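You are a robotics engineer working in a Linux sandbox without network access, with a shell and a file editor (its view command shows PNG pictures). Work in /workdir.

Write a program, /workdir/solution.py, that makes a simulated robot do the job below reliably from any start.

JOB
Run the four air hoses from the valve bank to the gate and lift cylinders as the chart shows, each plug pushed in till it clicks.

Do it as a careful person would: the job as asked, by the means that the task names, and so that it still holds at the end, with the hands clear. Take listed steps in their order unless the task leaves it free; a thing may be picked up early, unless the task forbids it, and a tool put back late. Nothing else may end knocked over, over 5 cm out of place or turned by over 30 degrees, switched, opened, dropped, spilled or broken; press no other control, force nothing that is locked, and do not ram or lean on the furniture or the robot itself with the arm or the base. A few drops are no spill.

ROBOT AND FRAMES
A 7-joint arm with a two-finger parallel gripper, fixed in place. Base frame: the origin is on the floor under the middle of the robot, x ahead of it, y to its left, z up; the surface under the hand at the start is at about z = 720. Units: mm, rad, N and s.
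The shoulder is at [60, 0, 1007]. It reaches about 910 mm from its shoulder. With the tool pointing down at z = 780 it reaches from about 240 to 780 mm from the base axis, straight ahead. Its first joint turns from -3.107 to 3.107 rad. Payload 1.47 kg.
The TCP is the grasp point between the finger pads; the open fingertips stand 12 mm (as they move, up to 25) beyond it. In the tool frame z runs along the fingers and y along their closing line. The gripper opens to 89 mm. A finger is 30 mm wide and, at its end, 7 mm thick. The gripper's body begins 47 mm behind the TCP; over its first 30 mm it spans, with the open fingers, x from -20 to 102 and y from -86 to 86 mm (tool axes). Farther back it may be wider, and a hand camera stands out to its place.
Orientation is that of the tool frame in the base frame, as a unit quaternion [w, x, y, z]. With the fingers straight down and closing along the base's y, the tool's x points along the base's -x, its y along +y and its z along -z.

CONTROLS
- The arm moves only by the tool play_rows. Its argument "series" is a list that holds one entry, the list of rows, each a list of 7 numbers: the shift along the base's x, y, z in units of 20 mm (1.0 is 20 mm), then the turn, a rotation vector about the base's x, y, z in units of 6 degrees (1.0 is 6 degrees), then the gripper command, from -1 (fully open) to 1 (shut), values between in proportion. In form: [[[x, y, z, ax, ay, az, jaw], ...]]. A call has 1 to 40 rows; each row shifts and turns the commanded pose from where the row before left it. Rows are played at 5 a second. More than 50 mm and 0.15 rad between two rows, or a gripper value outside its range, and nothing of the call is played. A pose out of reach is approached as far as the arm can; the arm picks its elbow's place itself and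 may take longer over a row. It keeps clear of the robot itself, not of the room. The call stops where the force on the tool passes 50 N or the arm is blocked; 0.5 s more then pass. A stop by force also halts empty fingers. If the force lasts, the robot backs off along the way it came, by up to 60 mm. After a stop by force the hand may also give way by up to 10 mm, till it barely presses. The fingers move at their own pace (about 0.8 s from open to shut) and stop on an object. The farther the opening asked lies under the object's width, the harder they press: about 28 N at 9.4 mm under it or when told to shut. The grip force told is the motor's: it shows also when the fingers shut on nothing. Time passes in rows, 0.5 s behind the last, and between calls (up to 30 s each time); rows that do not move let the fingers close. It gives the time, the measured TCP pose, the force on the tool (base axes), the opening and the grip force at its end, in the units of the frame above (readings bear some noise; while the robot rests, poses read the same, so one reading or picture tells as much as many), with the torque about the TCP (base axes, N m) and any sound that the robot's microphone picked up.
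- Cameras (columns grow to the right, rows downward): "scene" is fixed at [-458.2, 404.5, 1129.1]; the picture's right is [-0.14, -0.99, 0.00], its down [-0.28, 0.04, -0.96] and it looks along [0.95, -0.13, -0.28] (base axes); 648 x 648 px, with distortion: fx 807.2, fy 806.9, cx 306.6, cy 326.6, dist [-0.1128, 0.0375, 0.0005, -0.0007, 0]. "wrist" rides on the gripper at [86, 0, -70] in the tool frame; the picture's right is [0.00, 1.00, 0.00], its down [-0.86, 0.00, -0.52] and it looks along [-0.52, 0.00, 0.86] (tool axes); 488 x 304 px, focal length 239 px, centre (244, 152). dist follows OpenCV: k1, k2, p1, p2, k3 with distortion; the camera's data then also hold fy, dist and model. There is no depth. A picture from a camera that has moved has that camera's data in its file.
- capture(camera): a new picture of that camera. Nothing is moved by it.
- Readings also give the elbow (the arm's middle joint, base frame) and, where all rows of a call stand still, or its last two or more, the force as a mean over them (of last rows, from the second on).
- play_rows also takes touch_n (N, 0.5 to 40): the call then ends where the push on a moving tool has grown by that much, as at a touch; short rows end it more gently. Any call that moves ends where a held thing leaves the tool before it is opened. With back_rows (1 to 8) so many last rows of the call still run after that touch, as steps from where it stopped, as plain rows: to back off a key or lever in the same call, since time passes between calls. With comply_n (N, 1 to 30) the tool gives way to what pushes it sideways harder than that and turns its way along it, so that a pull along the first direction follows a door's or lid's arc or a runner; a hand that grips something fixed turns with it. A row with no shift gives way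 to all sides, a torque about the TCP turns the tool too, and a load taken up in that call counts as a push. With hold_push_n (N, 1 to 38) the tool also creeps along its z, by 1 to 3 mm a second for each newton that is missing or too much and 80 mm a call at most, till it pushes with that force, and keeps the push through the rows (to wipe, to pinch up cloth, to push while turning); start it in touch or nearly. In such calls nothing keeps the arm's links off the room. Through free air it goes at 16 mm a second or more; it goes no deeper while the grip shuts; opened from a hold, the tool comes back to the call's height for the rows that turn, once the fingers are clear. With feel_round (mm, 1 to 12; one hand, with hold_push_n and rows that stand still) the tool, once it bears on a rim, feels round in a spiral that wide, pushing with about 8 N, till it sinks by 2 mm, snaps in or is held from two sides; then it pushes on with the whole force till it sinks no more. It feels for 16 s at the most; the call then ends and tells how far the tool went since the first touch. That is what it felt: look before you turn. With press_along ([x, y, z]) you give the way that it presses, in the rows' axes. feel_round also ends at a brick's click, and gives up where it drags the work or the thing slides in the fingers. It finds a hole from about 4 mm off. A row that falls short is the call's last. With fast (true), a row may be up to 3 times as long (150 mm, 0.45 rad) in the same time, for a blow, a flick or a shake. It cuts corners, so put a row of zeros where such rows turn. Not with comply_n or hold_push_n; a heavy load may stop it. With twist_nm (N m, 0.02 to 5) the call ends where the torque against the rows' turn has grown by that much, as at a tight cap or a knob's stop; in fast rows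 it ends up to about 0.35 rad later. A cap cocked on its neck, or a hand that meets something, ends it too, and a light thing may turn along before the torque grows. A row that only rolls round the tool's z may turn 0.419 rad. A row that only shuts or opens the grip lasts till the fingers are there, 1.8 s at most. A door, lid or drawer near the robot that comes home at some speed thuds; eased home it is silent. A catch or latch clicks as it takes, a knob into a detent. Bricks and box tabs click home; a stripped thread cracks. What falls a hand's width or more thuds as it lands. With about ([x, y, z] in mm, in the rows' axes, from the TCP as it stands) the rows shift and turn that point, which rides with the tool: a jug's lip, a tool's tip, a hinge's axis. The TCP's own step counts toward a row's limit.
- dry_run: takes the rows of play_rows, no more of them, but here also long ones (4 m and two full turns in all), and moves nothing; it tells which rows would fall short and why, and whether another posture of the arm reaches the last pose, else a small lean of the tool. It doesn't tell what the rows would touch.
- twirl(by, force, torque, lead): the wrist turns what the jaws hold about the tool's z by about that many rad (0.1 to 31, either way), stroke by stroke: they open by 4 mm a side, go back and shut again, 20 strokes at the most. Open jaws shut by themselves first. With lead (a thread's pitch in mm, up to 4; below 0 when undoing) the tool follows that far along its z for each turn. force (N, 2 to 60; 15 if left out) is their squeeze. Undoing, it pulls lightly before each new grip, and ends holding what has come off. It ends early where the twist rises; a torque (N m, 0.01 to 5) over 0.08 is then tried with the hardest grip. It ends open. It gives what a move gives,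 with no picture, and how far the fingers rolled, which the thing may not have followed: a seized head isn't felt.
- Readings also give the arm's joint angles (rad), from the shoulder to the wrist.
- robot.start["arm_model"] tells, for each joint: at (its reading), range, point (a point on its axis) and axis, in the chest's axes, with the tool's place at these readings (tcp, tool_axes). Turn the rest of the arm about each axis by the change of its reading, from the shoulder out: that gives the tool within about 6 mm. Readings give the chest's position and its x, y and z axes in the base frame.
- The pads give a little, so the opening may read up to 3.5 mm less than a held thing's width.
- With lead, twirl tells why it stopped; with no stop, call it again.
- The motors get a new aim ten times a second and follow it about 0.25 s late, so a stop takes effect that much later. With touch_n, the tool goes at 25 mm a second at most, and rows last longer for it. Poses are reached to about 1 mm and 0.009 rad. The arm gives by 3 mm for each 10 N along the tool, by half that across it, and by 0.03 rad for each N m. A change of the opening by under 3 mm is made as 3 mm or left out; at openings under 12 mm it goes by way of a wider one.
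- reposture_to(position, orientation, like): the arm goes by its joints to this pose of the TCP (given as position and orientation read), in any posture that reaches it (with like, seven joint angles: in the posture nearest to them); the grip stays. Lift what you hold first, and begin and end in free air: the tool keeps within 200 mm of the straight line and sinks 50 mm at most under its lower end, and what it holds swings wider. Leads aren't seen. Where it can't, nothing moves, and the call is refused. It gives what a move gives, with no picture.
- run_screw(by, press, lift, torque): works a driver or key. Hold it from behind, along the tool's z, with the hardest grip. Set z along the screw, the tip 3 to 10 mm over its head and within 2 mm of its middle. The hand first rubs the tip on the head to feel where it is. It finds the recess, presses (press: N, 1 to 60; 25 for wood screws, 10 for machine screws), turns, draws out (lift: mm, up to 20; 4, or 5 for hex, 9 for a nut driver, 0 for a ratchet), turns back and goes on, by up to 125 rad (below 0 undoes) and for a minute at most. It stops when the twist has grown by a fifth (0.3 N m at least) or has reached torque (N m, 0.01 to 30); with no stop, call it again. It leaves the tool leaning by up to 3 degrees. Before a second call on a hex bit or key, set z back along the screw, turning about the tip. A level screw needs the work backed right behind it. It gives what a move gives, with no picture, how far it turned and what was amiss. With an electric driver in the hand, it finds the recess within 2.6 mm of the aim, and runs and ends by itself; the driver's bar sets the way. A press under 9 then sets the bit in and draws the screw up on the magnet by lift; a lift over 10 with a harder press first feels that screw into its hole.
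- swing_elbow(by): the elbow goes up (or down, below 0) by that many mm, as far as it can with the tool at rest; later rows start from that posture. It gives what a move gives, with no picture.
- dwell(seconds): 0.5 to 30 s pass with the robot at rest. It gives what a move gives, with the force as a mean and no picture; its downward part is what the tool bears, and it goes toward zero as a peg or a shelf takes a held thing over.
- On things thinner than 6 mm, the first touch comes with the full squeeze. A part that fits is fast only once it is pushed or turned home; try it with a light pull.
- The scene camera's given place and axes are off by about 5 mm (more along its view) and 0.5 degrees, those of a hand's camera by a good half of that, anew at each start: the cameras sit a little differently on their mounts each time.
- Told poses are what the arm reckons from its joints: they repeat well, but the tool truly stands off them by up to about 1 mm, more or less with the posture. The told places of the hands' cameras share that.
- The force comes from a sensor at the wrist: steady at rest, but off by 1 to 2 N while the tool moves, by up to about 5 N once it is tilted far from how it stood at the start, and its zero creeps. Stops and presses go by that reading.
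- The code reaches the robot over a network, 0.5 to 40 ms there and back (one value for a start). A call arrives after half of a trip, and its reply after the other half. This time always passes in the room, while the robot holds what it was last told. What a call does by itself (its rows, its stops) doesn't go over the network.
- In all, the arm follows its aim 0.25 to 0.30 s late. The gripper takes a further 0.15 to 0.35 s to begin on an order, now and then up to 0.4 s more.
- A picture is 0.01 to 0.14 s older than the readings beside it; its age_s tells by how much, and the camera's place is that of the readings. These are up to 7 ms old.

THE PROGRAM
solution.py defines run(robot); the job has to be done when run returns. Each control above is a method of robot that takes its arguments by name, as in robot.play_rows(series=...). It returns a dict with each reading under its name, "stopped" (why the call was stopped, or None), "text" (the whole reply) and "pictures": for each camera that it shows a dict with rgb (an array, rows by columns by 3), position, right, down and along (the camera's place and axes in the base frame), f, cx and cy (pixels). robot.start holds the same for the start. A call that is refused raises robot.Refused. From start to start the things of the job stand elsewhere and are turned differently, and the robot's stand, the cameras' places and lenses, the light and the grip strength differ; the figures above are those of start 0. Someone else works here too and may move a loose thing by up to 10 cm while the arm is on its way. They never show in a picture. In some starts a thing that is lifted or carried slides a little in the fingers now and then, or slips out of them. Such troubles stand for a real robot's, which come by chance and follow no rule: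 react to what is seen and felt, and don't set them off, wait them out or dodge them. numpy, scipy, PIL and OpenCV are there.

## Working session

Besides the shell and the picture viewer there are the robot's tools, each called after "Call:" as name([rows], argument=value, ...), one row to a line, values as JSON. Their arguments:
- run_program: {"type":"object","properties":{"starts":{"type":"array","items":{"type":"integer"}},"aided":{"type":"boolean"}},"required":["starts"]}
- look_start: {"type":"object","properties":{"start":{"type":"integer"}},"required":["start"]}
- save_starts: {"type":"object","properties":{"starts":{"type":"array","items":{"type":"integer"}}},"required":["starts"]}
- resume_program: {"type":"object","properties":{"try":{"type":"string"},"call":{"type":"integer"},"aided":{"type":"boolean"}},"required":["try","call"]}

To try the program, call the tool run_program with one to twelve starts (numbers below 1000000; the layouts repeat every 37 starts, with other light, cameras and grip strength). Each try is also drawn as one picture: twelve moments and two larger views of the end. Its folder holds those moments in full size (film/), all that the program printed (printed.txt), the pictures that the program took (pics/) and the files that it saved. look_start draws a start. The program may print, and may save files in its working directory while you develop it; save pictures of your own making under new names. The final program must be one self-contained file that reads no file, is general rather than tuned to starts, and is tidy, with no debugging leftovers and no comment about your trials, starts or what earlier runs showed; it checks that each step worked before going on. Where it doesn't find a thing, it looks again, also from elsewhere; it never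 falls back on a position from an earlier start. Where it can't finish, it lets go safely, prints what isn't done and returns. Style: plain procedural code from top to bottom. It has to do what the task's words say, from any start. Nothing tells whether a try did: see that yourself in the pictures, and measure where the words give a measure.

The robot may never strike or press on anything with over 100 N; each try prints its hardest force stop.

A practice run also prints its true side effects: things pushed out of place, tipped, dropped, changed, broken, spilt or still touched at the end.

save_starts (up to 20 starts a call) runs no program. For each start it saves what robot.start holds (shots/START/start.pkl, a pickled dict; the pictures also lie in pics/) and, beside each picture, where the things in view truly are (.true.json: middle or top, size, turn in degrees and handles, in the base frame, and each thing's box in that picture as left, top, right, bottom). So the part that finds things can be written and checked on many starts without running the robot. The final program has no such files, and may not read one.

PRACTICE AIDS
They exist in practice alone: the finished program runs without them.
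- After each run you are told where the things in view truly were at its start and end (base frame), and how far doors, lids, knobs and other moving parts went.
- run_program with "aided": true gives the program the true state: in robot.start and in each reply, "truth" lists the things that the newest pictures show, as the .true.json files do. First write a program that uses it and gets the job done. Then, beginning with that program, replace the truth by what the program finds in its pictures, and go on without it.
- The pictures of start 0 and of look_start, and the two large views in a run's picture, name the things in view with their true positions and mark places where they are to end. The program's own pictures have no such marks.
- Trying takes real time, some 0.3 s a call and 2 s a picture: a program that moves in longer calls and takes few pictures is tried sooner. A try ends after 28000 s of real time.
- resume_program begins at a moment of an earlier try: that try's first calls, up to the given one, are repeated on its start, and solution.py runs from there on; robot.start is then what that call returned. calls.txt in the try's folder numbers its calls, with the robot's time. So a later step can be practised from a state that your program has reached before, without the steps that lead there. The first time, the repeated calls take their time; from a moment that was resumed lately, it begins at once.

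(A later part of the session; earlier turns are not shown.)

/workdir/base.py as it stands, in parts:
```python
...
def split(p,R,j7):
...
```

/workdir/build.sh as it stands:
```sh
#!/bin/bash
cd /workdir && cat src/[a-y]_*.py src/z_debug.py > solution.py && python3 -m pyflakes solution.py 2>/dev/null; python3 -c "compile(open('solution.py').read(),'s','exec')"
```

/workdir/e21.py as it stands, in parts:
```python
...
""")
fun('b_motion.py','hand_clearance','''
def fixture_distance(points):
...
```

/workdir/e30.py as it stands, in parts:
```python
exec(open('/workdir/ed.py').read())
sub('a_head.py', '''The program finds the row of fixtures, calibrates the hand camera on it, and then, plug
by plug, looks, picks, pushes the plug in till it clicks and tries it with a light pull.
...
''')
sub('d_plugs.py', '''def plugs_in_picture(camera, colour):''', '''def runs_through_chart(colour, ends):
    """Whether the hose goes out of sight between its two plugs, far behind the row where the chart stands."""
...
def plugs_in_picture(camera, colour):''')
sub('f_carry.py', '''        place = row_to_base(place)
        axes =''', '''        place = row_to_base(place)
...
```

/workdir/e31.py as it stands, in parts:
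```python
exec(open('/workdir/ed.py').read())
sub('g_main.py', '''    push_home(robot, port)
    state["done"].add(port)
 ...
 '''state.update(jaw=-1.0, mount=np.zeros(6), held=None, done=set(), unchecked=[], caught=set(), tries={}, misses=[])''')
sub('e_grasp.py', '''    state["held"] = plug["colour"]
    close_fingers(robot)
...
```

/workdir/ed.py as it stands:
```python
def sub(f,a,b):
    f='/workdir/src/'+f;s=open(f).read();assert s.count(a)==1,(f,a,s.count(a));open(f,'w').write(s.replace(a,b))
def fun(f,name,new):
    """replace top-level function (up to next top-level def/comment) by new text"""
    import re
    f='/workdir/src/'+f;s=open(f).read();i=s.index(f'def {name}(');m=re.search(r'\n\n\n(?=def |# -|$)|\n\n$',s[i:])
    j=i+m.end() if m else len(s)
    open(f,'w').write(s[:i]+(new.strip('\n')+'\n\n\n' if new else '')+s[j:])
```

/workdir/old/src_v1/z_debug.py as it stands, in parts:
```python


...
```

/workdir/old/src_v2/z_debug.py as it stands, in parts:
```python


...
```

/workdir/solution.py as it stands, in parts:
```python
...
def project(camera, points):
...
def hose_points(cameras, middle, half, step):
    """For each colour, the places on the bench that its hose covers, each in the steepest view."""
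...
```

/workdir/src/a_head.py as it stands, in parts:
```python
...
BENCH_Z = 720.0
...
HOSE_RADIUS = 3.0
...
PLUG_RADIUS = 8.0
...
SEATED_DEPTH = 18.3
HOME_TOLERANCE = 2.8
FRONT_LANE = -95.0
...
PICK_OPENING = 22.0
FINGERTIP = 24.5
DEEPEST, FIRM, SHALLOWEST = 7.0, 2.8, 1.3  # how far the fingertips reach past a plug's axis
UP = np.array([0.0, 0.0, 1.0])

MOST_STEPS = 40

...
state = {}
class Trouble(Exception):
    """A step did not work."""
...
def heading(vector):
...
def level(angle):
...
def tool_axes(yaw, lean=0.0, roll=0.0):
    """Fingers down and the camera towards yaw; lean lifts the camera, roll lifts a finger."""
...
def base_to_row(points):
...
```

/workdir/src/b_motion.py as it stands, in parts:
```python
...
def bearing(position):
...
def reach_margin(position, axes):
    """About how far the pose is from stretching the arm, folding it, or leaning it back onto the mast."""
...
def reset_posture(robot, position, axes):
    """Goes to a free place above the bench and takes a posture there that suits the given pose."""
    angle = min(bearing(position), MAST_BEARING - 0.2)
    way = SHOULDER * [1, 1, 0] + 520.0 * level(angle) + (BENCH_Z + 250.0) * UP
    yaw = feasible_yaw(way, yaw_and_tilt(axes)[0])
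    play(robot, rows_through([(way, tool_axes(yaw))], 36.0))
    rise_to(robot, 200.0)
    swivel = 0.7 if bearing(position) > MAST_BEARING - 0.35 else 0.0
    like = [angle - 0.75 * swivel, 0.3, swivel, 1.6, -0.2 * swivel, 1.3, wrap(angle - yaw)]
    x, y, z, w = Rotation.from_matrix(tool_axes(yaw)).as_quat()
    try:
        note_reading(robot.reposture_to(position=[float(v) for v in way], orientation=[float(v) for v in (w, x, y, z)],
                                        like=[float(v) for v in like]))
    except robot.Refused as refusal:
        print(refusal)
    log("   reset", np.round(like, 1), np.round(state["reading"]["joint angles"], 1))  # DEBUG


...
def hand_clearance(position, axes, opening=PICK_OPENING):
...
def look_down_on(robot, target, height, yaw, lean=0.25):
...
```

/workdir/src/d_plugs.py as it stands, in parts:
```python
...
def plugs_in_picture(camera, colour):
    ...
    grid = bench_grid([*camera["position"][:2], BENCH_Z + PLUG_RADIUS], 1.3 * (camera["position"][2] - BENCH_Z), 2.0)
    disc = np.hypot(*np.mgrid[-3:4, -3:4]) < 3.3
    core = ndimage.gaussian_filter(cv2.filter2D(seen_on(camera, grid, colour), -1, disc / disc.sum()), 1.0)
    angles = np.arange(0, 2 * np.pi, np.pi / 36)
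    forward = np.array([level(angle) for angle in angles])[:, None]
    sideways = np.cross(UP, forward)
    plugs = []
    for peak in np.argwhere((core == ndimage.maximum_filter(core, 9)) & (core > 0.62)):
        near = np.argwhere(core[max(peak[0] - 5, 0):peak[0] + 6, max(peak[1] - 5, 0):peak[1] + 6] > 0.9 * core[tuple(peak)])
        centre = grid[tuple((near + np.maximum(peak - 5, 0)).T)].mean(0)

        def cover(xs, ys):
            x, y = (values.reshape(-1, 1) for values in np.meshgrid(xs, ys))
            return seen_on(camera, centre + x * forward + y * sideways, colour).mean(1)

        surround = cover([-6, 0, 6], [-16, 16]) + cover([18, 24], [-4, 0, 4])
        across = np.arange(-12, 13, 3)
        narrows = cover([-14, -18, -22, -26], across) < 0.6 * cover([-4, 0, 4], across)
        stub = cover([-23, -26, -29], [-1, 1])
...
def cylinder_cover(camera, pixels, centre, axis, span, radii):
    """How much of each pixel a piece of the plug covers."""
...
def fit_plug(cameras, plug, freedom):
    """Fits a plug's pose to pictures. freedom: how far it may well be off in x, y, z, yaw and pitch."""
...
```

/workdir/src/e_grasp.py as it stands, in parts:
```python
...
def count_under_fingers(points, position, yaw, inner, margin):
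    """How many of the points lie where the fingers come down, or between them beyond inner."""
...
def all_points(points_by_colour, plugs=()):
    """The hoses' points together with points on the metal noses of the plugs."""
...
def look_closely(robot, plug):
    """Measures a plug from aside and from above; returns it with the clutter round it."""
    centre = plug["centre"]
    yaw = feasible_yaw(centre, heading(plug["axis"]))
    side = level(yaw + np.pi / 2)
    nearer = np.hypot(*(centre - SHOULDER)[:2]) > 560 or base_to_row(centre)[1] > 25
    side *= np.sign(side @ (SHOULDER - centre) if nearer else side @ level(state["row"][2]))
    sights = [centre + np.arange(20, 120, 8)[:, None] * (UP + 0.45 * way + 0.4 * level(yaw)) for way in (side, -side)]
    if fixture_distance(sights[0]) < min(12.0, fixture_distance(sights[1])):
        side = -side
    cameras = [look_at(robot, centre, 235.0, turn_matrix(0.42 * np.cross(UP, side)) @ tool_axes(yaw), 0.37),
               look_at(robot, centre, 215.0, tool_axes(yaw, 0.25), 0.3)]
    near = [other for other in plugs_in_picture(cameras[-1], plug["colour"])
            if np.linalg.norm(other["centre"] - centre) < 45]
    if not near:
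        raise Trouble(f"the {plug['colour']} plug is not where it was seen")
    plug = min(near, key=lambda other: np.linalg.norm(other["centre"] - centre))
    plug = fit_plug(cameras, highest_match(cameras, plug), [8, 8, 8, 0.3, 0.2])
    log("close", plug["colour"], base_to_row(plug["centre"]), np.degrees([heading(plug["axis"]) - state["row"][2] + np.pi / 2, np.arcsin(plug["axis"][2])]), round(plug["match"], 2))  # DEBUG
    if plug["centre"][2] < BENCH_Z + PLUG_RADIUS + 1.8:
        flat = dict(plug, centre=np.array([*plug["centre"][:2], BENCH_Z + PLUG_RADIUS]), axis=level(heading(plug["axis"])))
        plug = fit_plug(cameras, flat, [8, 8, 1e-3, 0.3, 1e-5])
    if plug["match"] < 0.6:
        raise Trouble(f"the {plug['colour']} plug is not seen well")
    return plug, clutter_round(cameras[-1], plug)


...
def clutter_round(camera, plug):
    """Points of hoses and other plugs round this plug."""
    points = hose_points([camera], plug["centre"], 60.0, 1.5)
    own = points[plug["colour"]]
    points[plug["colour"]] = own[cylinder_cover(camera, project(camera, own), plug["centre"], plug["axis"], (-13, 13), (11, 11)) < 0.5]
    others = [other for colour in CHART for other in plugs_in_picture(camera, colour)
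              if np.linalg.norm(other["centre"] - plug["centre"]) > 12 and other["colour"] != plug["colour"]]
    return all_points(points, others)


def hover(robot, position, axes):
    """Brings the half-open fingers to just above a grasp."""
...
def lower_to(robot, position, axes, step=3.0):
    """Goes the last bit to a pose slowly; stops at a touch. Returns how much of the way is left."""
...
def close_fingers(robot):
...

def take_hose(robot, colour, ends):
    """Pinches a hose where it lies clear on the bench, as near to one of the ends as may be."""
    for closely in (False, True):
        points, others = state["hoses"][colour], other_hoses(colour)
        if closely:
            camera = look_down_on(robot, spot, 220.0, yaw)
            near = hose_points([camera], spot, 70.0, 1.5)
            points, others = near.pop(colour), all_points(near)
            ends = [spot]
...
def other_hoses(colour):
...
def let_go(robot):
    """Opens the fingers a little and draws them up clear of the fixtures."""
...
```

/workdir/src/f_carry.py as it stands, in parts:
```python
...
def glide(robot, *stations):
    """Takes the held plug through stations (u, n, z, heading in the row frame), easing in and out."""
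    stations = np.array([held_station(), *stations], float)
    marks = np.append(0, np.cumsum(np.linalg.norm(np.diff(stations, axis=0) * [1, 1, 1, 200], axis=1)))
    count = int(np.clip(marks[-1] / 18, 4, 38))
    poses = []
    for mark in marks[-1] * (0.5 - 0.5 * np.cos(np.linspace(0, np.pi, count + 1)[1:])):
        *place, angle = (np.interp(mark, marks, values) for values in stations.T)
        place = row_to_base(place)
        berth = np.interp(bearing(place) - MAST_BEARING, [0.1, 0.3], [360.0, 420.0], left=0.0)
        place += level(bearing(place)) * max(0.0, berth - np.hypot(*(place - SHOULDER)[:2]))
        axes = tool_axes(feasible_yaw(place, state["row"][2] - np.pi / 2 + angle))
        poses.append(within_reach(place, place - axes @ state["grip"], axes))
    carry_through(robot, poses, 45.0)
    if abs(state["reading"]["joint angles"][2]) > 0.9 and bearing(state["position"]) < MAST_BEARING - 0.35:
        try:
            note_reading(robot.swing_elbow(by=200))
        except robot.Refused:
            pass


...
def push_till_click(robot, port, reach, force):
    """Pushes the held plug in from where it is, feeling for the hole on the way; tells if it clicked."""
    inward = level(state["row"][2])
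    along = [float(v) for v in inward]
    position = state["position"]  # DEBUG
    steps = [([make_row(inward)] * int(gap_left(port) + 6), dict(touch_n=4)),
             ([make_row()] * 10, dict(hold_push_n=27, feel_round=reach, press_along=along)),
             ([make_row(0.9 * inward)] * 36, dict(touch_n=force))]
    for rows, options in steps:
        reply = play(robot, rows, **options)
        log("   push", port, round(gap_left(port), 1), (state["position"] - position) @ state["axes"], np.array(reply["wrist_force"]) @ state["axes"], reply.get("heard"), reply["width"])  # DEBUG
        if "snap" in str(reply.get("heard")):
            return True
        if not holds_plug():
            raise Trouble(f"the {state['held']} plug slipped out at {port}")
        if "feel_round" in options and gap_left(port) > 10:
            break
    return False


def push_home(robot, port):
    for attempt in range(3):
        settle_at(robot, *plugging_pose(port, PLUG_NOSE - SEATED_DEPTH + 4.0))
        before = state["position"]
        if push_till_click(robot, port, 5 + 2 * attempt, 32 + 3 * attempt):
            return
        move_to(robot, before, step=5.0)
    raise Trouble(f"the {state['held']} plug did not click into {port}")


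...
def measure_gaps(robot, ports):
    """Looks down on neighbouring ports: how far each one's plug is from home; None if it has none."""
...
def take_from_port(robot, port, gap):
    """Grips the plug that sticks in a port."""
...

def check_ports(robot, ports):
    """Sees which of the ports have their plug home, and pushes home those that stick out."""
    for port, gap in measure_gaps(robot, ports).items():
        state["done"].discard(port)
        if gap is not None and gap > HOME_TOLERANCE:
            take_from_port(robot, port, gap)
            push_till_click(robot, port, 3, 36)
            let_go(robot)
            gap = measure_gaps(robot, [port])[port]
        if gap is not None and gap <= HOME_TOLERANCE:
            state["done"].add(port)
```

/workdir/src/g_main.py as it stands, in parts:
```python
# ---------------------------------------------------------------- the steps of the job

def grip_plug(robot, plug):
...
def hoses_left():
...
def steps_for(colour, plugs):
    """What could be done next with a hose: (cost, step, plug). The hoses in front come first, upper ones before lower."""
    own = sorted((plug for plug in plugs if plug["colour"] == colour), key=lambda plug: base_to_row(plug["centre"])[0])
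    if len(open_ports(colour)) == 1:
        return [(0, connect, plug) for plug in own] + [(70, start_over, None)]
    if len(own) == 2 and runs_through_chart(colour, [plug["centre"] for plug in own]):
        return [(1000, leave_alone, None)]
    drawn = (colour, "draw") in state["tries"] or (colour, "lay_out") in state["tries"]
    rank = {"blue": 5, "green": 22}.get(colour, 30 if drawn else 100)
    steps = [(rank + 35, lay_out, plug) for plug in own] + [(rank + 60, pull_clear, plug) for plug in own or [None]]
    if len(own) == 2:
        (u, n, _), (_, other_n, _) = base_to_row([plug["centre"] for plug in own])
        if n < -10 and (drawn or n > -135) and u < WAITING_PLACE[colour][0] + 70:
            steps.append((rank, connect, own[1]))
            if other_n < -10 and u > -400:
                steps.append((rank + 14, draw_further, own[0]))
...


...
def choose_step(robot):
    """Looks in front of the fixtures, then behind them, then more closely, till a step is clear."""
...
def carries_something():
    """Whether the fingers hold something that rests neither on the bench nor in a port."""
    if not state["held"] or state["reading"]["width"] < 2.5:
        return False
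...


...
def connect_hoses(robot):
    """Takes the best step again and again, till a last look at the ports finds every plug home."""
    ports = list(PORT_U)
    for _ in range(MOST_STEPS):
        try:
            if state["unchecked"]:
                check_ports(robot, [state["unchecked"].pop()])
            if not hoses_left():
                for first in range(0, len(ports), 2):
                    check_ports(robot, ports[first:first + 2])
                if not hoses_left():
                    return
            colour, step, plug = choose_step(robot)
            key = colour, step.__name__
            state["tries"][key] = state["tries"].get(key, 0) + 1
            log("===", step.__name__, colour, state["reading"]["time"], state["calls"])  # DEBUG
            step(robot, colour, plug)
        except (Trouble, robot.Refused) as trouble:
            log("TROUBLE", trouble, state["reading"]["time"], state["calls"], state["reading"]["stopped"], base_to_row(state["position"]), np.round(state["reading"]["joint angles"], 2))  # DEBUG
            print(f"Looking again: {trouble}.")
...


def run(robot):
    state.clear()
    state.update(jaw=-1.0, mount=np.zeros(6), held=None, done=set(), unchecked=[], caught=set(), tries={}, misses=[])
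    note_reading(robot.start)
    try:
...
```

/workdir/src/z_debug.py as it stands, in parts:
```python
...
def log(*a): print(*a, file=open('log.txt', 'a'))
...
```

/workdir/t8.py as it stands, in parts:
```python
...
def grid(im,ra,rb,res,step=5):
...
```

View /workdir/v/a.jpg

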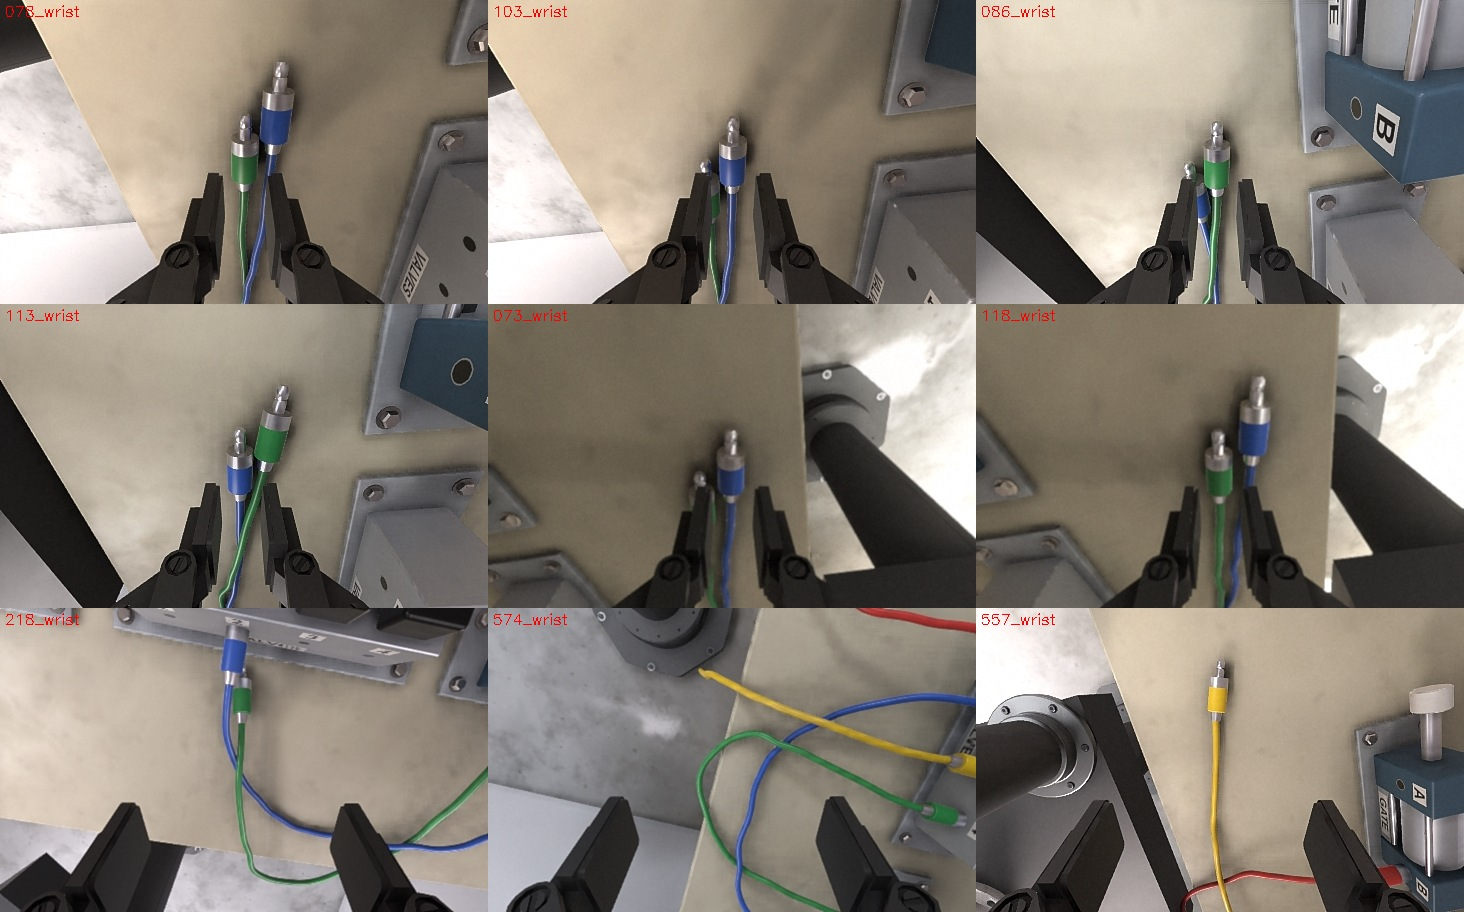

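```bash
cd /workdir && grep "   gap" runs/034_*/log.txt runs/028_*/log.txt runs/020_*/log.txt runs/021_*/log.txt | python3 -c "
import sys,re
for l in sys.stdin:
    v=[float(x) for x in re.search(r'\[(.*?)\]',l).group(1).split()]
    if abs(v[1])>1.5 or float(l.split()[-1])<.7: print(l.strip())"; for d in runs/020_* runs/021_*; do echo -n "${d#*start}:$(grep -c 'heard snap' $d/log.txt)-$(grep -c 'heard pop' $d/log.txt) "; done; echo
cat > e32.py <<'E'
exec(open('/workdir/ed.py').read())
sub('f_carry.py', '''        if "snap" in str(reply.get("heard")):
            return True
''', '''        if "snap" in str(reply.get("heard")):
            state["clicked"].add(port)
            return True
''')
sub('f_carry.py', '''def push_home(robot, port):
    for attempt''', '''def push_home(robot, port):
    """Lines the held plug up before the port and pushes it in; draws back and tries again if it doesn't click."""
    state["clicked"].discard(port)
    for attempt''')
fun('f_carry.py', 'check_ports', '''
def check_ports(robot, ports):
    """A port is done if its plug has clicked and is seen to sit home. One that sticks out is pushed again."""
    for port, gap in measure_gaps(robot, ports).items():
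        state["done"].discard(port)
        if gap is not None and gap <= HOME_TOLERANCE and port in state["clicked"]:
            state["done"].add(port)
        elif gap is not None:
            state["unchecked"].append(port)
            take_from_port(robot, port, gap)
            if not push_till_click(robot, port, 3, 36):
                push_home(robot, port)
            let_go(robot)
''')
sub('g_main.py', '''    for _ in range(MOST_STEPS):
        try:
            if state["unchecked"]:
                check_ports(robot, [state["unchecked"].pop()])
            if not hoses_left():
                for first in range(0, len(ports), 2):
                    check_ports(robot, ports[first:first + 2])
                if not hoses_left():
                    return
            colour, step, plug = choose_step(robot)
            key = colour, step.__name__
            state["tries"][key] = state["tries"].get(key, 0) + 1
            log("===", step.__name__, colour, state["reading"]["time"], state["calls"])  # DEBUG
            step(robot, colour, plug)
''', '''    for _ in range(MOST_STEPS):
        try:
            if state["unchecked"]:
                check_ports(robot, [state["unchecked"].pop()])
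            elif hoses_left():
                colour, step, plug = choose_step(robot)
                key = colour, step.__name__
                state["tries"][key] = state["tries"].get(key, 0) + 1
                log("===", step.__name__, colour, state["reading"]["time"], state["calls"])  # DEBUG
                step(robot, colour, plug)
            else:
                for first in range(0, len(ports), 2):
                    check_ports(robot, ports[first:first + 2])
                if not hoses_left():
                    return
''')
sub('g_main.py', '''    state.update(jaw=-1.0, mount=np.zeros(6), held=None, done=set(), unchecked=[], caught=set(), tries={}, misses=[])
''', '''    state.update(jaw=-1.0, mount=np.zeros(6), held=None, tries={}, misses=[])
    state.update(clicked=set(), unchecked=[], done=set(), caught=set())
''')
sub('a_head.py', 'MOST_STEPS = 40', 'MOST_STEPS = 60')
sub('a_head.py', 'HOME_TOLERANCE = 2.8', 'HOME_TOLERANCE = 2.4')
E
python3 e32.py && ./build.sh && grep -n "" runs/034_start113/calls.txt | sed -n 360,372p; ls runs/034_start113/state36*
```

```text
runs/034_start111/log.txt:   gap lift A [-0.1 -1.6 -0. ] 0.91
runs/034_start111/log.txt:   gap lift A [ 0.3 -2.  -0. ] 0.9
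runs/034_start113/log.txt:   gap valve 3 [-0.3 -2.7 -0. ] 0.93
runs/034_start113/log.txt:   gap valve 3 [ 0.5 -2.3 -0. ] 0.93
runs/034_start117/log.txt:   gap lift A [-0.6  1.6 -0. ] 0.92
runs/034_start117/log.txt:   gap lift A [ 0.4  1.6 -0. ] 0.93
runs/034_start117/log.txt:   gap lift B [ 0.3  1.7 -0. ] 0.99
runs/034_start119/log.txt:   gap lift A [-0.1 -1.8 -0. ] 0.89
runs/034_start121/log.txt:   gap valve 1 [ 0.  -3.3 -0. ] 0.0
runs/034_start146/log.txt:   gap lift B [-0.2  6.2 -0. ] 0.2
runs/034_start146/log.txt:   gap lift A [-0.6 -1.6 -0. ] 0.88
runs/028_start95/log.txt:   gap gate A [ 0.5  2.4 -0. ] 0.89
runs/028_start95/log.txt:   gap gate B [ 0.9  2.2 -0. ] 0.96
runs/028_start98/log.txt:   gap gate B [-0.9  1.7 -0. ] 0.97
runs/020_start23/log.txt:   gap valve 1 [-0.4 -0.8 -0. ] 0.49
runs/021_start41/log.txt:   gap valve 3 [ 0.7 -1.6 -0. ] 0.88
0:8-0 10:8-0 17:8-0 20:8-0 23:5-0 25:9-1 29:9-1 3:8-0 34:6-1 7:8-0 8:9-1 9:6-0 38:8-0 41:8-0 43:10-2 49:8-0 52:8-0 65:10-2 
360:360 589.8 s play_rows
361:361 590.9 s play_rows
362:362 591.8 s play_rows
363:363 592.6 s play_rows
364:364 593.4 s play_rows
365:365 594.7 s play_rows
366:366 599.5 s play_rows
367:367 605.2 s play_rows
368:368 606.6 s play_rows
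369:369 609.0 s play_rows
370:370 610.4 s play_rows
371:371 611.3 s play_rows
372:372 613.3 s play_rowsls: cannot access 'runs/034_start113/state36*': No such file or directory
```

```bash
cd /workdir && sed -i 's/^HOME_TOLERANCE = 2.4/HOME_TOLERANCE = 3.5/' src/a_head.py && cat > body.py <<'E'
state.update(clicked=set(state["done"]), unchecked=["valve 3"], jaw=-1.0, held=None)
connect_hoses(robot)
print(sorted(state["done"]))
E
python3 res.py runs/034_start113 371 body.py
```

```text
runs/034_start113/state355.pkl
```

Call:
resume_program(try="034_start113", call=371)

```text
start 113: the program crashed; ended at 611 s after 0 calls; force stops 0; side effects: none; picture: runs/035_start113/film.png
truly, at the start (base frame, mm): red air hose middle [634.0, 260.0, 724.0]; red hose plug middle [445.0, 435.0, 728.0], turned 62.0 degrees; red hose plug middle [819.0, 83.0, 728.0], turned 93.0 degrees; blue air hose middle [388.0, 192.0, 724.0]; blue hose plug middle [197.0, 365.0, 728.0], turned 70.0 degrees; blue hose plug middle [579.0, 18.0, 728.0], turned -144.0 degrees; yellow air hose middle [610.0, 360.0, 725.0]; yellow hose plug middle [440.0, 542.0, 728.0], turned -120.0 degrees; yellow hose plug middle [691.0, 125.0, 728.0], turned -9.0 degrees; green air hose middle [509.0, 38.0, 724.0]; green hose plug middle [327.0, 221.0, 728.0], turned 141.0 degrees; green hose plug middle [690.0, -145.0, 728.0], turned -157.0 degrees
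truly, at the end (base frame, mm): red air hose middle [634.0, 261.0, 724.0]; red hose plug middle [445.0, 435.0, 728.0], turned 101.0 degrees; red hose plug middle [820.0, 83.0, 728.0], turned 57.0 degrees; blue air hose middle [529.0, 6.0, 739.0]; blue hose plug middle [499.0, 192.0, 762.0], turned -46.0 degrees; blue hose plug middle [720.0, -29.0, 762.0], turned -48.0 degrees; yellow air hose middle [328.0, 195.0, 734.0]; yellow hose plug middle [188.0, 392.0, 728.0], turned -156.0 degrees; yellow hose plug middle [530.0, 158.0, 762.0], turned 132.0 degrees; green air hose middle [515.0, -10.0, 739.0]; green hose plug middle [564.0, 127.0, 762.0], turned -45.0 degrees; hose chart middle [775.0, 405.0, 853.0], turned -48.0 degrees
Traceback (most recent call last):
  File "solution.py", line 1396, in run
    _rng = np.random.default_rng(int(robot.start['pictures']['scene']['rgb'].sum()))
                                     ~~~~~~~~~~~~~~~~~~~~~~~^^^^^^^^^
KeyError: 'scene'
```

```bash
cd /workdir && ./build.sh; d=$(ls -d runs/*_start113 | tail -1); echo $d; grep -v "^steps\|hover\|close\|reset" $d/log.txt | cut -c1-160
```

```text
runs/035_start113grep: runs/035_start113/log.txt: No such file or directory
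```

```bash
cd /workdir && sed -i "s/int(robot.start\['pictures'\]\['scene'\]\['rgb'\].sum())/int(sum(p['rgb'].sum() for p in robot.start['pictures'].values()))/" src/z_debug.py && grep -n default_rng src/z_debug.py && grep -n HOME_TOL src/a_head.py && cat body.py && python3 res.py runs/034_start113 371 body.py
```

```text
18:    _rng = np.random.default_rng(int(sum(p['rgb'].sum() for p in robot.start['pictures'].values())))
50:HOME_TOLERANCE = 3.5
state.update(clicked=set(state["done"]), unchecked=["valve 3"], jaw=-1.0, held=None)
connect_hoses(robot)
print(sorted(state["done"]))
runs/034_start113/state355.pkl
```

Call:
resume_program(try="034_start113", call=371)

```text
start 113: the program ran to its end; ended at 868 s after 170 calls; force stops 0; side effects: none; picture: runs/036_start113/film.png
truly, at the start (base frame, mm): red air hose middle [634.0, 260.0, 724.0]; red hose plug middle [445.0, 435.0, 728.0], turned 62.0 degrees; red hose plug middle [819.0, 83.0, 728.0], turned 93.0 degrees; blue air hose middle [388.0, 192.0, 724.0]; blue hose plug middle [197.0, 365.0, 728.0], turned 70.0 degrees; blue hose plug middle [579.0, 18.0, 728.0], turned -144.0 degrees; yellow air hose middle [610.0, 360.0, 725.0]; yellow hose plug middle [440.0, 542.0, 728.0], turned -120.0 degrees; yellow hose plug middle [691.0, 125.0, 728.0], turned -9.0 degrees; green air hose middle [509.0, 38.0, 724.0]; green hose plug middle [327.0, 221.0, 728.0], turned 141.0 degrees; green hose plug middle [690.0, -145.0, 728.0], turned -157.0 degrees
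truly, at the end (base frame, mm): red air hose middle [324.0, 181.0, 740.0]; red hose plug middle [374.0, 317.0, 762.0], turned 138.0 degrees; red hose plug middle [467.0, 225.0, 762.0], turned 135.0 degrees; blue air hose middle [529.0, 6.0, 739.0]; blue hose plug middle [499.0, 192.0, 762.0], turned -45.0 degrees; blue hose plug middle [720.0, -29.0, 762.0], turned -49.0 degrees; yellow air hose middle [342.0, 194.0, 740.0]; yellow hose plug middle [311.0, 381.0, 762.0], turned 137.0 degrees; yellow hose plug middle [532.0, 160.0, 762.0], turned 133.0 degrees; green air hose middle [515.0, -10.0, 739.0]; green hose plug middle [564.0, 127.0, 762.0], turned -45.0 degrees; green hose plug middle [657.0, 34.0, 762.0], turned -49.0 degrees
['gate A', 'gate B', 'lift A', 'lift B', 'valve 1', 'valve 2', 'valve 3', 'valve 4']
```

```bash
cd /workdir && ./build.sh; d=$(ls -d runs/*_start113 | tail -1); echo $d; grep -v "^steps\|hover\|close\|reset" $d/log.txt | cut -c1-160
```

```text
runs/036_start113
   gap valve 3 [-0.  -2.3 -0. ] 0.94
   push valve 3 2.8 [0. 0. 0.] [-0.5  0.8 -0.1] None 15.6
   heard snap 384
   push valve 3 0.0 [ 3.4  0.2 -0.5] [-0.6  0.9 -0.2] snap 15.6
   gap valve 3 [ 0.2  0.7 -0. ] 0.92
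=== connect yellow 644.3 396
grip [ 1.8 -0.5 17.6] 15.6 [0.2, 0.3, 0.2]
   push gate A 12.5 [ 4.8  1.6 -0.7] [-2.   3.3 -2.5] None 15.6
   heard snap 417
   push gate A 0.1 [18.2  1.1 -2.7] [-0.6  0.3  0.8] snap 15.6
   gap gate A [ 1.5 -0.6 -0. ] 0.94
=== draw red 698.0 435
grip [ 1.7  0.1 17.8] 16.1 [0.2, 0.2, 0.4]
   put down -490.0 -80.0
=== connect red 754.1 470
grip [ 1.9  0.5 18.6] 15.6 [0.2, 0.5, 0.4]
   push valve 1 16.3 [0.5 0.1 1. ] [-0.7 -0.1  1.3] None 15.6
   push valve 1 7.9 [9.6 0.8 2. ] [0.8 0.1 1.5] None 15.6
   push valve 1 7.1 [10.5  0.5  1.5] [-2.2 -0.6 -2.5] None 15.6
   push valve 1 16.3 [ 1.6 -1.   1.3] [-0.4 -0.   1.1] None 15.6
   heard snap 496
   push valve 1 3.2 [16.2  0.2 -0.3] [-1.  -0.3  0.8] snap 15.6
   gap valve 1 [ 0.3 -0.3 -0. ] 0.96
=== connect red 820.3 508
grip [ 2.6 -0.2 17.8] 16.1 [0.3, 0.4, 0.4]
   push gate B 11.3 [ 7.3  1.  -0.1] [-0.2  0.4 -0.5] None 16.1
   heard snap 527
   push gate B -1.0 [20.7  1.  -2.2] [-0.5  0.2  0.3] snap 15.6
   gap gate B [ 0.6 -0.  -0. ] 0.97
   gap gate A [ 0.8 -0.  -0. ] 0.92
   gap gate B [ 0.5  0.6 -0. ] 0.97
   gap valve 1 [ 1.4  1.  -0. ] 0.96
   gap valve 2 [1.4 1.1 0. ] 1.0
   gap valve 3 [ 0.7  0.2 -0. ] 0.93
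   gap valve 4 [ 1.   0.4 -0. ] 0.96
   gap lift A [ 0.7  1.2 -0. ] 0.95
   gap lift B [0.3 1.4 0. ] 1.0
```

```bash
cd /workdir && cat > e33.py <<'E'
exec(open('/workdir/ed.py').read())
fun('e_grasp.py', 'take_hose', '''
def plan_pinch(points, others, ends):
    """Where a hose lies straight and clear, as near to one of the ends as may be: tool position and yaw."""
    distance = [min((np.linalg.norm(point - end) for end in ends), default=0.0) for point in points]
    for index in np.argsort(distance)[::3]:
        piece = points[np.linalg.norm(points - points[index], axis=1) < 22]
        spot = piece.mean(0)
        spread, directions = np.linalg.eigh((piece - spot).T @ (piece - spot) / len(piece))
        yaw = heading(directions[:, 2] * np.sign(directions[:, 2] @ level(bearing(spot))))
        position = np.array([*spot[:2], BENCH_Z + FINGERTIP + 0.5])
        if (spread[2] > 110 and spread[1] < 7 and base_to_row(spot)[1] > -185
                and reach_margin(position, tool_axes(yaw)) > 4 and hand_clearance(position, tool_axes(yaw)) > 2
                and count_under_fingers(others, position, yaw, -1.0, 1.5) == 0):
            return position, yaw
    raise Trouble("the hose lies clear nowhere")


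def take_hose(robot, colour, ends):
    """Pinches a hose on the bench, after a close look at the place."""
    position, yaw = plan_pinch(state["hoses"][colour], other_hoses(colour), ends)
    spot = np.array([*position[:2], BENCH_Z + HOSE_RADIUS])
    near = hose_points([look_down_on(robot, spot, 220.0, yaw)], spot, 70.0, 1.5)
    own = near.pop(colour)
    position, yaw = plan_pinch(own, all_points(near), [spot])
    hover(robot, position, tool_axes(yaw))
    lower_to(robot, position, tool_axes(yaw))
    state.update(held=colour, grip=np.array([0.0, 0.0, FINGERTIP - PLUG_RADIUS]))
    if not EMPTY_WIDTH < close_fingers(robot) < 2 * HOSE_RADIUS + 1.5:
        raise Trouble(f"the grip on the {colour} hose is not clean")
''')
sub('a_head.py', 'FINGERTIP = 24.5\n', 'EMPTY_WIDTH = 2.5\nFINGERTIP = 24.5\n')
sub('f_carry.py', 'state["reading"]["width"] < 2.5', 'state["reading"]["width"] < EMPTY_WIDTH')
sub('g_main.py', 'state["reading"]["width"] < 2.5', 'state["reading"]["width"] < EMPTY_WIDTH')
sub('f_carry.py', '''        except robot.Refused:
            pass
''', '''        except robot.Refused as refusal:
            print(f"The elbow stays low: {refusal}")
''')
sub('b_motion.py', '''        print(refusal)
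''', '''        print(f"The posture stays as it is: {refusal}")
''')
E
python3 e33.py; cat > final.sh <<'E'
#!/bin/bash
cd /workdir && cat src/[a-y]_*.py | grep -v '# DEBUG$' | python3 -c "
import sys,re
s=sys.stdin.read();s=re.sub(r'\n{4,}','\n\n\n',s).rstrip('\n')+'\n'
s=re.sub(r'(?<!\n\n)\n(?=# ------)','\n\n\n',s);s=re.sub(r'\n{4,}','\n\n\n',s)
open('solution.py','w').write(s);compile(s,'s','exec')"
python3 -m pyflakes solution.py 2>&1 | grep -v "No module"; awk 'length>120{print FILENAME": "FNR": "length}' solution.py; grep -n "log(\|DEBUG\|open(" solution.py; wc solution.py
E
chmod +x final.sh && ./final.sh; python3 - <<'E'
import ast,re
s=open('/workdir/solution.py').read();t=ast.parse(s)
names=[n.name for n in t.body if isinstance(n,ast.FunctionDef)]+[x.id for n in t.body if isinstance(n,ast.Assign) for y in n.targets for x in ast.walk(y) if isinstance(x,ast.Name)]
print([n for n in names if len(re.findall(r'\b'+n+r'\b',s))<2])
for f in t.body:
    if isinstance(f,ast.FunctionDef):
        st={x.id for x in ast.walk(f) if isinstance(x,ast.Name) and isinstance(x.ctx,ast.Store)}|{a.arg for a in f.args.args};ld={x.id for x in ast.walk(f) if isinstance(x,ast.Name) and isinstance(x.ctx,ast.Load)}
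        if st-ld-{'_'}: print(f.name,st-ld-{'_'})
E
```

```text
solution.py: 640: 124
solution.py: 798: 123
solution.py: 818: 135
solution.py: 1226: 122
452:        patch = -60 * np.log(sample(rgb[..., 1] + rgb[..., 2], pixels) + 30)
536:    logs = np.log(cv2.GaussianBlur(rgb.astype(np.float32), (0, 0), 0.5) + 10)
 1355  7567 61127 solution.py
[]
draw {'colour'}
draw_further {'colour'}
lay_out {'colour'}
start_over {'plug'}
leave_alone {'plug', 'robot'}
```

```bash
cd /workdir && for l in 640 798 818 1226; do sed -n ${l}p solution.py; done; cat > e34.py <<'E'
exec(open('/workdir/ed.py').read())
sub('d_plugs.py', '''        near = np.argwhere(core[max(peak[0] - 5, 0):peak[0] + 6, max(peak[1] - 5, 0):peak[1] + 6] > 0.9 * core[tuple(peak)])
        centre = grid[tuple((near + np.maximum(peak - 5, 0)).T)].mean(0)
''', '''        window = tuple(slice(max(index - 5, 0), index + 6) for index in peak)
        centre = grid[window][core[window] > 0.9 * core[tuple(peak)]].mean(0)
''')
sub('e_grasp.py', '''        flat = dict(plug, centre=np.array([*plug["centre"][:2], BENCH_Z + PLUG_RADIUS]), axis=level(heading(plug["axis"])))
        plug = fit_plug(cameras, flat, [8, 8, 1e-3, 0.3, 1e-5])
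''', '''        plug.update(centre=np.array([*plug["centre"][:2], BENCH_Z + PLUG_RADIUS]), axis=level(heading(plug["axis"])))
        plug = fit_plug(cameras, plug, [8, 8, 1e-3, 0.3, 1e-5])
''')
sub('e_grasp.py', '''    points[plug["colour"]] = own[cylinder_cover(camera, project(camera, own), plug["centre"], plug["axis"], (-13, 13), (11, 11)) < 0.5]
''', '''    sleeve = cylinder_cover(camera, project(camera, own), plug["centre"], plug["axis"], (-13, 13), (11, 11))
    points[plug["colour"]] = own[sleeve < 0.5]
''')
sub('g_main.py', '''    """What could be done next with a hose: (cost, step, plug). The hoses in front come first, upper ones before lower."""
''', '''    """What could be done next with a hose: (cost, step, plug). Hoses in front come first, upper ones before lower."""
''')
sub('g_main.py', '''# ---------------------------------------------------------------- the steps of the job
''', '''# ---------------------------------------------------------------- the steps; each takes robot, colour and plug
''')
E
python3 e34.py && ./final.sh && sed -n 1150,1356p solution.py
```

```text
        near = np.argwhere(core[max(peak[0] - 5, 0):peak[0] + 6, max(peak[1] - 5, 0):peak[1] + 6] > 0.9 * core[tuple(peak)])
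        flat = dict(plug, centre=np.array([*plug["centre"][:2], BENCH_Z + PLUG_RADIUS]), axis=level(heading(plug["axis"])))
    points[plug["colour"]] = own[cylinder_cover(camera, project(camera, own), plug["centre"], plug["axis"], (-13, 13), (11, 11)) < 0.5]
    """What could be done next with a hose: (cost, step, plug). The hoses in front come first, upper ones before lower."""
452:        patch = -60 * np.log(sample(rgb[..., 1] + rgb[..., 2], pixels) + 30)
536:    logs = np.log(cv2.GaussianBlur(rgb.astype(np.float32), (0, 0), 0.5) + 10)
 1356  7563 61119 solution.py
def connect(robot, colour, plug):
    """Puts the plug into its port, or at least lays it where it can be gripped better."""
    port = open_ports(colour)[-1]
    grip_plug(robot, plug)
    if not grip_is_fit():
        u, n, _, angle = held_station()
        put_down(robot, np.array([u, n]), angle)
        return
    carry_to_port(robot, port)
    state["unchecked"].append(port)
    push_home(robot, port)
    let_go(robot)


def draw(robot, colour, plug):
    """Brings a loose hose's left plug to its waiting place."""
    grip_plug(robot, plug)
    draw_to_waiting_place(robot)


def draw_further(robot, colour, plug):
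    """Draws a loose hose on by its left plug, so that its right plug comes to lie elsewhere."""
    grip_plug(robot, plug)
    draw_to_waiting_place(robot, 50.0)


def lay_out(robot, colour, plug):
    """Lays out a loose hose anew."""
    grip_plug(robot, plug)
    hoist_hose(robot)
    draw_to_waiting_place(robot)


def start_over(robot, colour, plug):
    """Takes out the first plug of a hose whose other plug can't be got at, and lays the hose out anew."""
    port, = set(CHART[colour]) & state["done"]
    gap = measure_gaps(robot, [port])[port]
    if gap is None:
        state["done"].discard(port)
        return
    take_from_port(robot, port, gap)
    move_to(robot, *plugging_pose(port, 26.0), step=3.0)
    if not holds_plug():
        raise Trouble(f"the {colour} plug did not come out of {port}")
    state["done"].discard(port)
    lift_off(robot)
    hoist_hose(robot)
    draw_to_waiting_place(robot)


def pull_clear(robot, colour, plug):
    """Pulls a hose into the open by its body, when the fingers can't get at its plugs."""
    take_hose(robot, colour, [plug["centre"]] if plug else [])
    lift_off(robot)
    u, n, _, angle = held_station()
    put_down(robot, np.array([u - 40.0 * np.sign(u), REAR_LANE if n > 25 else -110.0]), angle)


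def leave_alone(robot, colour, plug):
    """Gives up a hose that could only be had by dragging the chart away with it."""
    print(f"The {colour} hose is caught in the chart's stand.")
    state["caught"].add(colour)


# ---------------------------------------------------------------- choosing the next step

def hoses_left():
    return [colour for colour in CHART if open_ports(colour) and colour not in state["caught"]]


def look_over(robot, places, n, height, lean):
    """Pictures from above, along the row."""
    places = places[::-1] if base_to_row(state["position"])[0] > 0 else places
    return [look_down_on(robot, row_to_base([u, n, 0.0]), height, state["row"][2], lean) for u in places]


def steps_for(colour, plugs):
    """What could be done next with a hose: (cost, step, plug). Hoses in front come first, upper ones before lower."""
    own = sorted((plug for plug in plugs if plug["colour"] == colour), key=lambda plug: base_to_row(plug["centre"])[0])
    if len(open_ports(colour)) == 1:
        return [(0, connect, plug) for plug in own] + [(70, start_over, None)]
    if len(own) == 2 and runs_through_chart(colour, [plug["centre"] for plug in own]):
        return [(1000, leave_alone, None)]
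    drawn = (colour, "draw") in state["tries"] or (colour, "lay_out") in state["tries"]
    rank = {"blue": 5, "green": 22}.get(colour, 30 if drawn else 100)
    steps = [(rank + 35, lay_out, plug) for plug in own] + [(rank + 60, pull_clear, plug) for plug in own or [None]]
    if len(own) == 2:
        (u, n, _), (_, other_n, _) = base_to_row([plug["centre"] for plug in own])
        if n < -10 and (drawn or n > -135) and u < WAITING_PLACE[colour][0] + 70:
            steps.append((rank, connect, own[1]))
            if other_n < -10 and u > -400:
                steps.append((rank + 14, draw_further, own[0]))
        elif rank < 30:
            steps.append((rank / 10, draw, own[0]))
        else:
            steps.append((rank + n / 20 + 20 * lies_under_another(colour, plugs), draw, own[0]))
        if n < -10 and drawn:
            steps.append((rank + 8, connect, own[1]))
    return steps


def grip_cost(plug, plugs):
    """What counts against taking a plug: want of room, and earlier misses at the same place."""
    clutter = all_points({"hoses": other_hoses(plug["colour"])}, [other for other in plugs if other is not plug])
    grasp = plan_grasp(plug, clutter)
    misses = sum(miss["colour"] == plug["colour"] and np.linalg.norm(miss["centre"] - plug["centre"]) < 15
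                 for miss in state["misses"])
    return 25 * misses + (70 if grasp is None else grasp["cost"])


def rated_steps(plugs):
    """All steps, the best first; a plug that is hard to grip and earlier tries count against a step."""
    for plug in plugs:
        plug["grip cost"] = grip_cost(plug, plugs)
    rated = []
    for colour in hoses_left():
        for cost, step, plug in steps_for(colour, plugs):
            cost += (5 if step is connect else 20) * state["tries"].get((colour, step.__name__), 0)
            if plug and step is not pull_clear:
                cost += plug["grip cost"]
            rated.append((cost, colour, step, plug))
    return sorted(rated, key=lambda entry: entry[0])


def choose_step(robot):
    """Looks in front of the fixtures, then behind them, then more closely, till a step is clear."""
    views = [([-230.0, 0.0, 200.0], -30.0, 400.0, 0.2), ([-230.0, 0.0, 200.0], 130.0, 400.0, 0.4),
             ([-430.0, -250.0, -80.0, 100.0, 280.0], -50.0, 260.0, 0.15)]
    cameras = []
    for index, view in enumerate(views):
        cameras += look_over(robot, *view)
        if "bench tint" not in state:
            learn_bench_tint(cameras)
        state["hoses"] = hose_points(cameras, row_to_base([0, 0, 0]), 700.0, 2.0)
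        plugs = loose_plugs(cameras)
        steps = rated_steps(plugs)
        cost, colour, step, plug = steps[0]
        if sum(other["colour"] == colour for other in plugs) == len(open_ports(colour)) and (cost < 40 or index > 0):
            break
    return colour, step, plug


# ---------------------------------------------------------------- the job

def carries_something():
    """Whether the fingers hold something that rests neither on the bench nor in a port."""
    if not state["held"] or state["reading"]["width"] < EMPTY_WIDTH:
        return False
    _, n, z, _ = held_station()
    return z > 22 and not (-PLUG_NOSE < n < 0 and abs(z - PORT_Z) < 12)


def free_the_hand(robot):
    """After a step has failed: lays down what is still carried, if need be in mid-row, and draws the hand up."""
    for in_mid_row in (False, True):
        if not carries_something():
            break
        try:
            lift_off(robot)
            u, n, _, angle = held_station()
            if in_mid_row:
                put_down(robot, np.array([-100.0, n]), angle)
            elif len(open_ports(state["held"])) == 1:
                put_down(robot, np.add(WAITING_PLACE[state["held"]], [65.0, 0.0]), np.pi)
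            else:
                put_down(robot, np.array([u, n]), 0.0 if angle < 2.0 else np.pi)
        except Trouble as trouble:
            print(f"Laying down: {trouble}.")
    let_go(robot)


def connect_hoses(robot):
    """Takes the best step again and again, till a last look at the ports finds every plug home."""
    ports = list(PORT_U)
    for _ in range(MOST_STEPS):
        try:
            if state["unchecked"]:
                check_ports(robot, [state["unchecked"].pop()])
            elif hoses_left():
                colour, step, plug = choose_step(robot)
                key = colour, step.__name__
                state["tries"][key] = state["tries"].get(key, 0) + 1
                step(robot, colour, plug)
            else:
                for first in range(0, len(ports), 2):
                    check_ports(robot, ports[first:first + 2])
                if not hoses_left():
                    return
        except (Trouble, robot.Refused) as trouble:
            print(f"Looking again: {trouble}.")
            free_the_hand(robot)


def run(robot):
    state.clear()
    state.update(jaw=-1.0, mount=np.zeros(6), held=None, tries={}, misses=[])
    state.update(clicked=set(), unchecked=[], done=set(), caught=set())
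    note_reading(robot.start)
    try:
        survey_fixtures(robot)
        connect_hoses(robot)
    except (Trouble, robot.Refused) as trouble:
        print(f"Stopped: {trouble}.")
        let_go(robot)
    rise_to(robot, 250.0)
    missing = [f"{colour_at(port)} hose into {port}" for port in PORT_U if port not in state["done"]]
    print("Not done: " + ", ".join(missing) + "." if missing else "All eight plugs are home.")
```

```bash
cd /workdir && ./final.sh && wc -l solution.py && python3 -m pyflakes solution.py; ls
```

```text
452:        patch = -60 * np.log(sample(rgb[..., 1] + rgb[..., 2], pixels) + 30)
536:    logs = np.log(cv2.GaussianBlur(rgb.astype(np.float32), (0, 0), 0.5) + 10)
 1356  7563 61119 solution.py
1356 solution.py
b1.txt
b2.txt
b3.txt
base.py
body.py
body9.py
build.sh
chartmove.py
depth.py
dev.py
drape.py
e21.py
e22.py
e30.py
e31.py
e32.py
e33.py
e34.py
ed.py
final.sh
lib0.py
m.py
mont.py
old
pan.py
pick.py
pics
res.py
rows.pkl
runs
sc.py
shots
solution.py
src
start0
sumr.sh
t1.py
t10.py
t11.py
t12.py
t13.py
t14.py
t15.py
t16.py
t17.py
t18.py
t19.py
t2.py
t20.py
t21.py
t22.py
t3.py
t4.py
t5.py
t6.py
t7.py
t8.py
t9.py
v
z.py
python3.13: No module named pyflakes
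```

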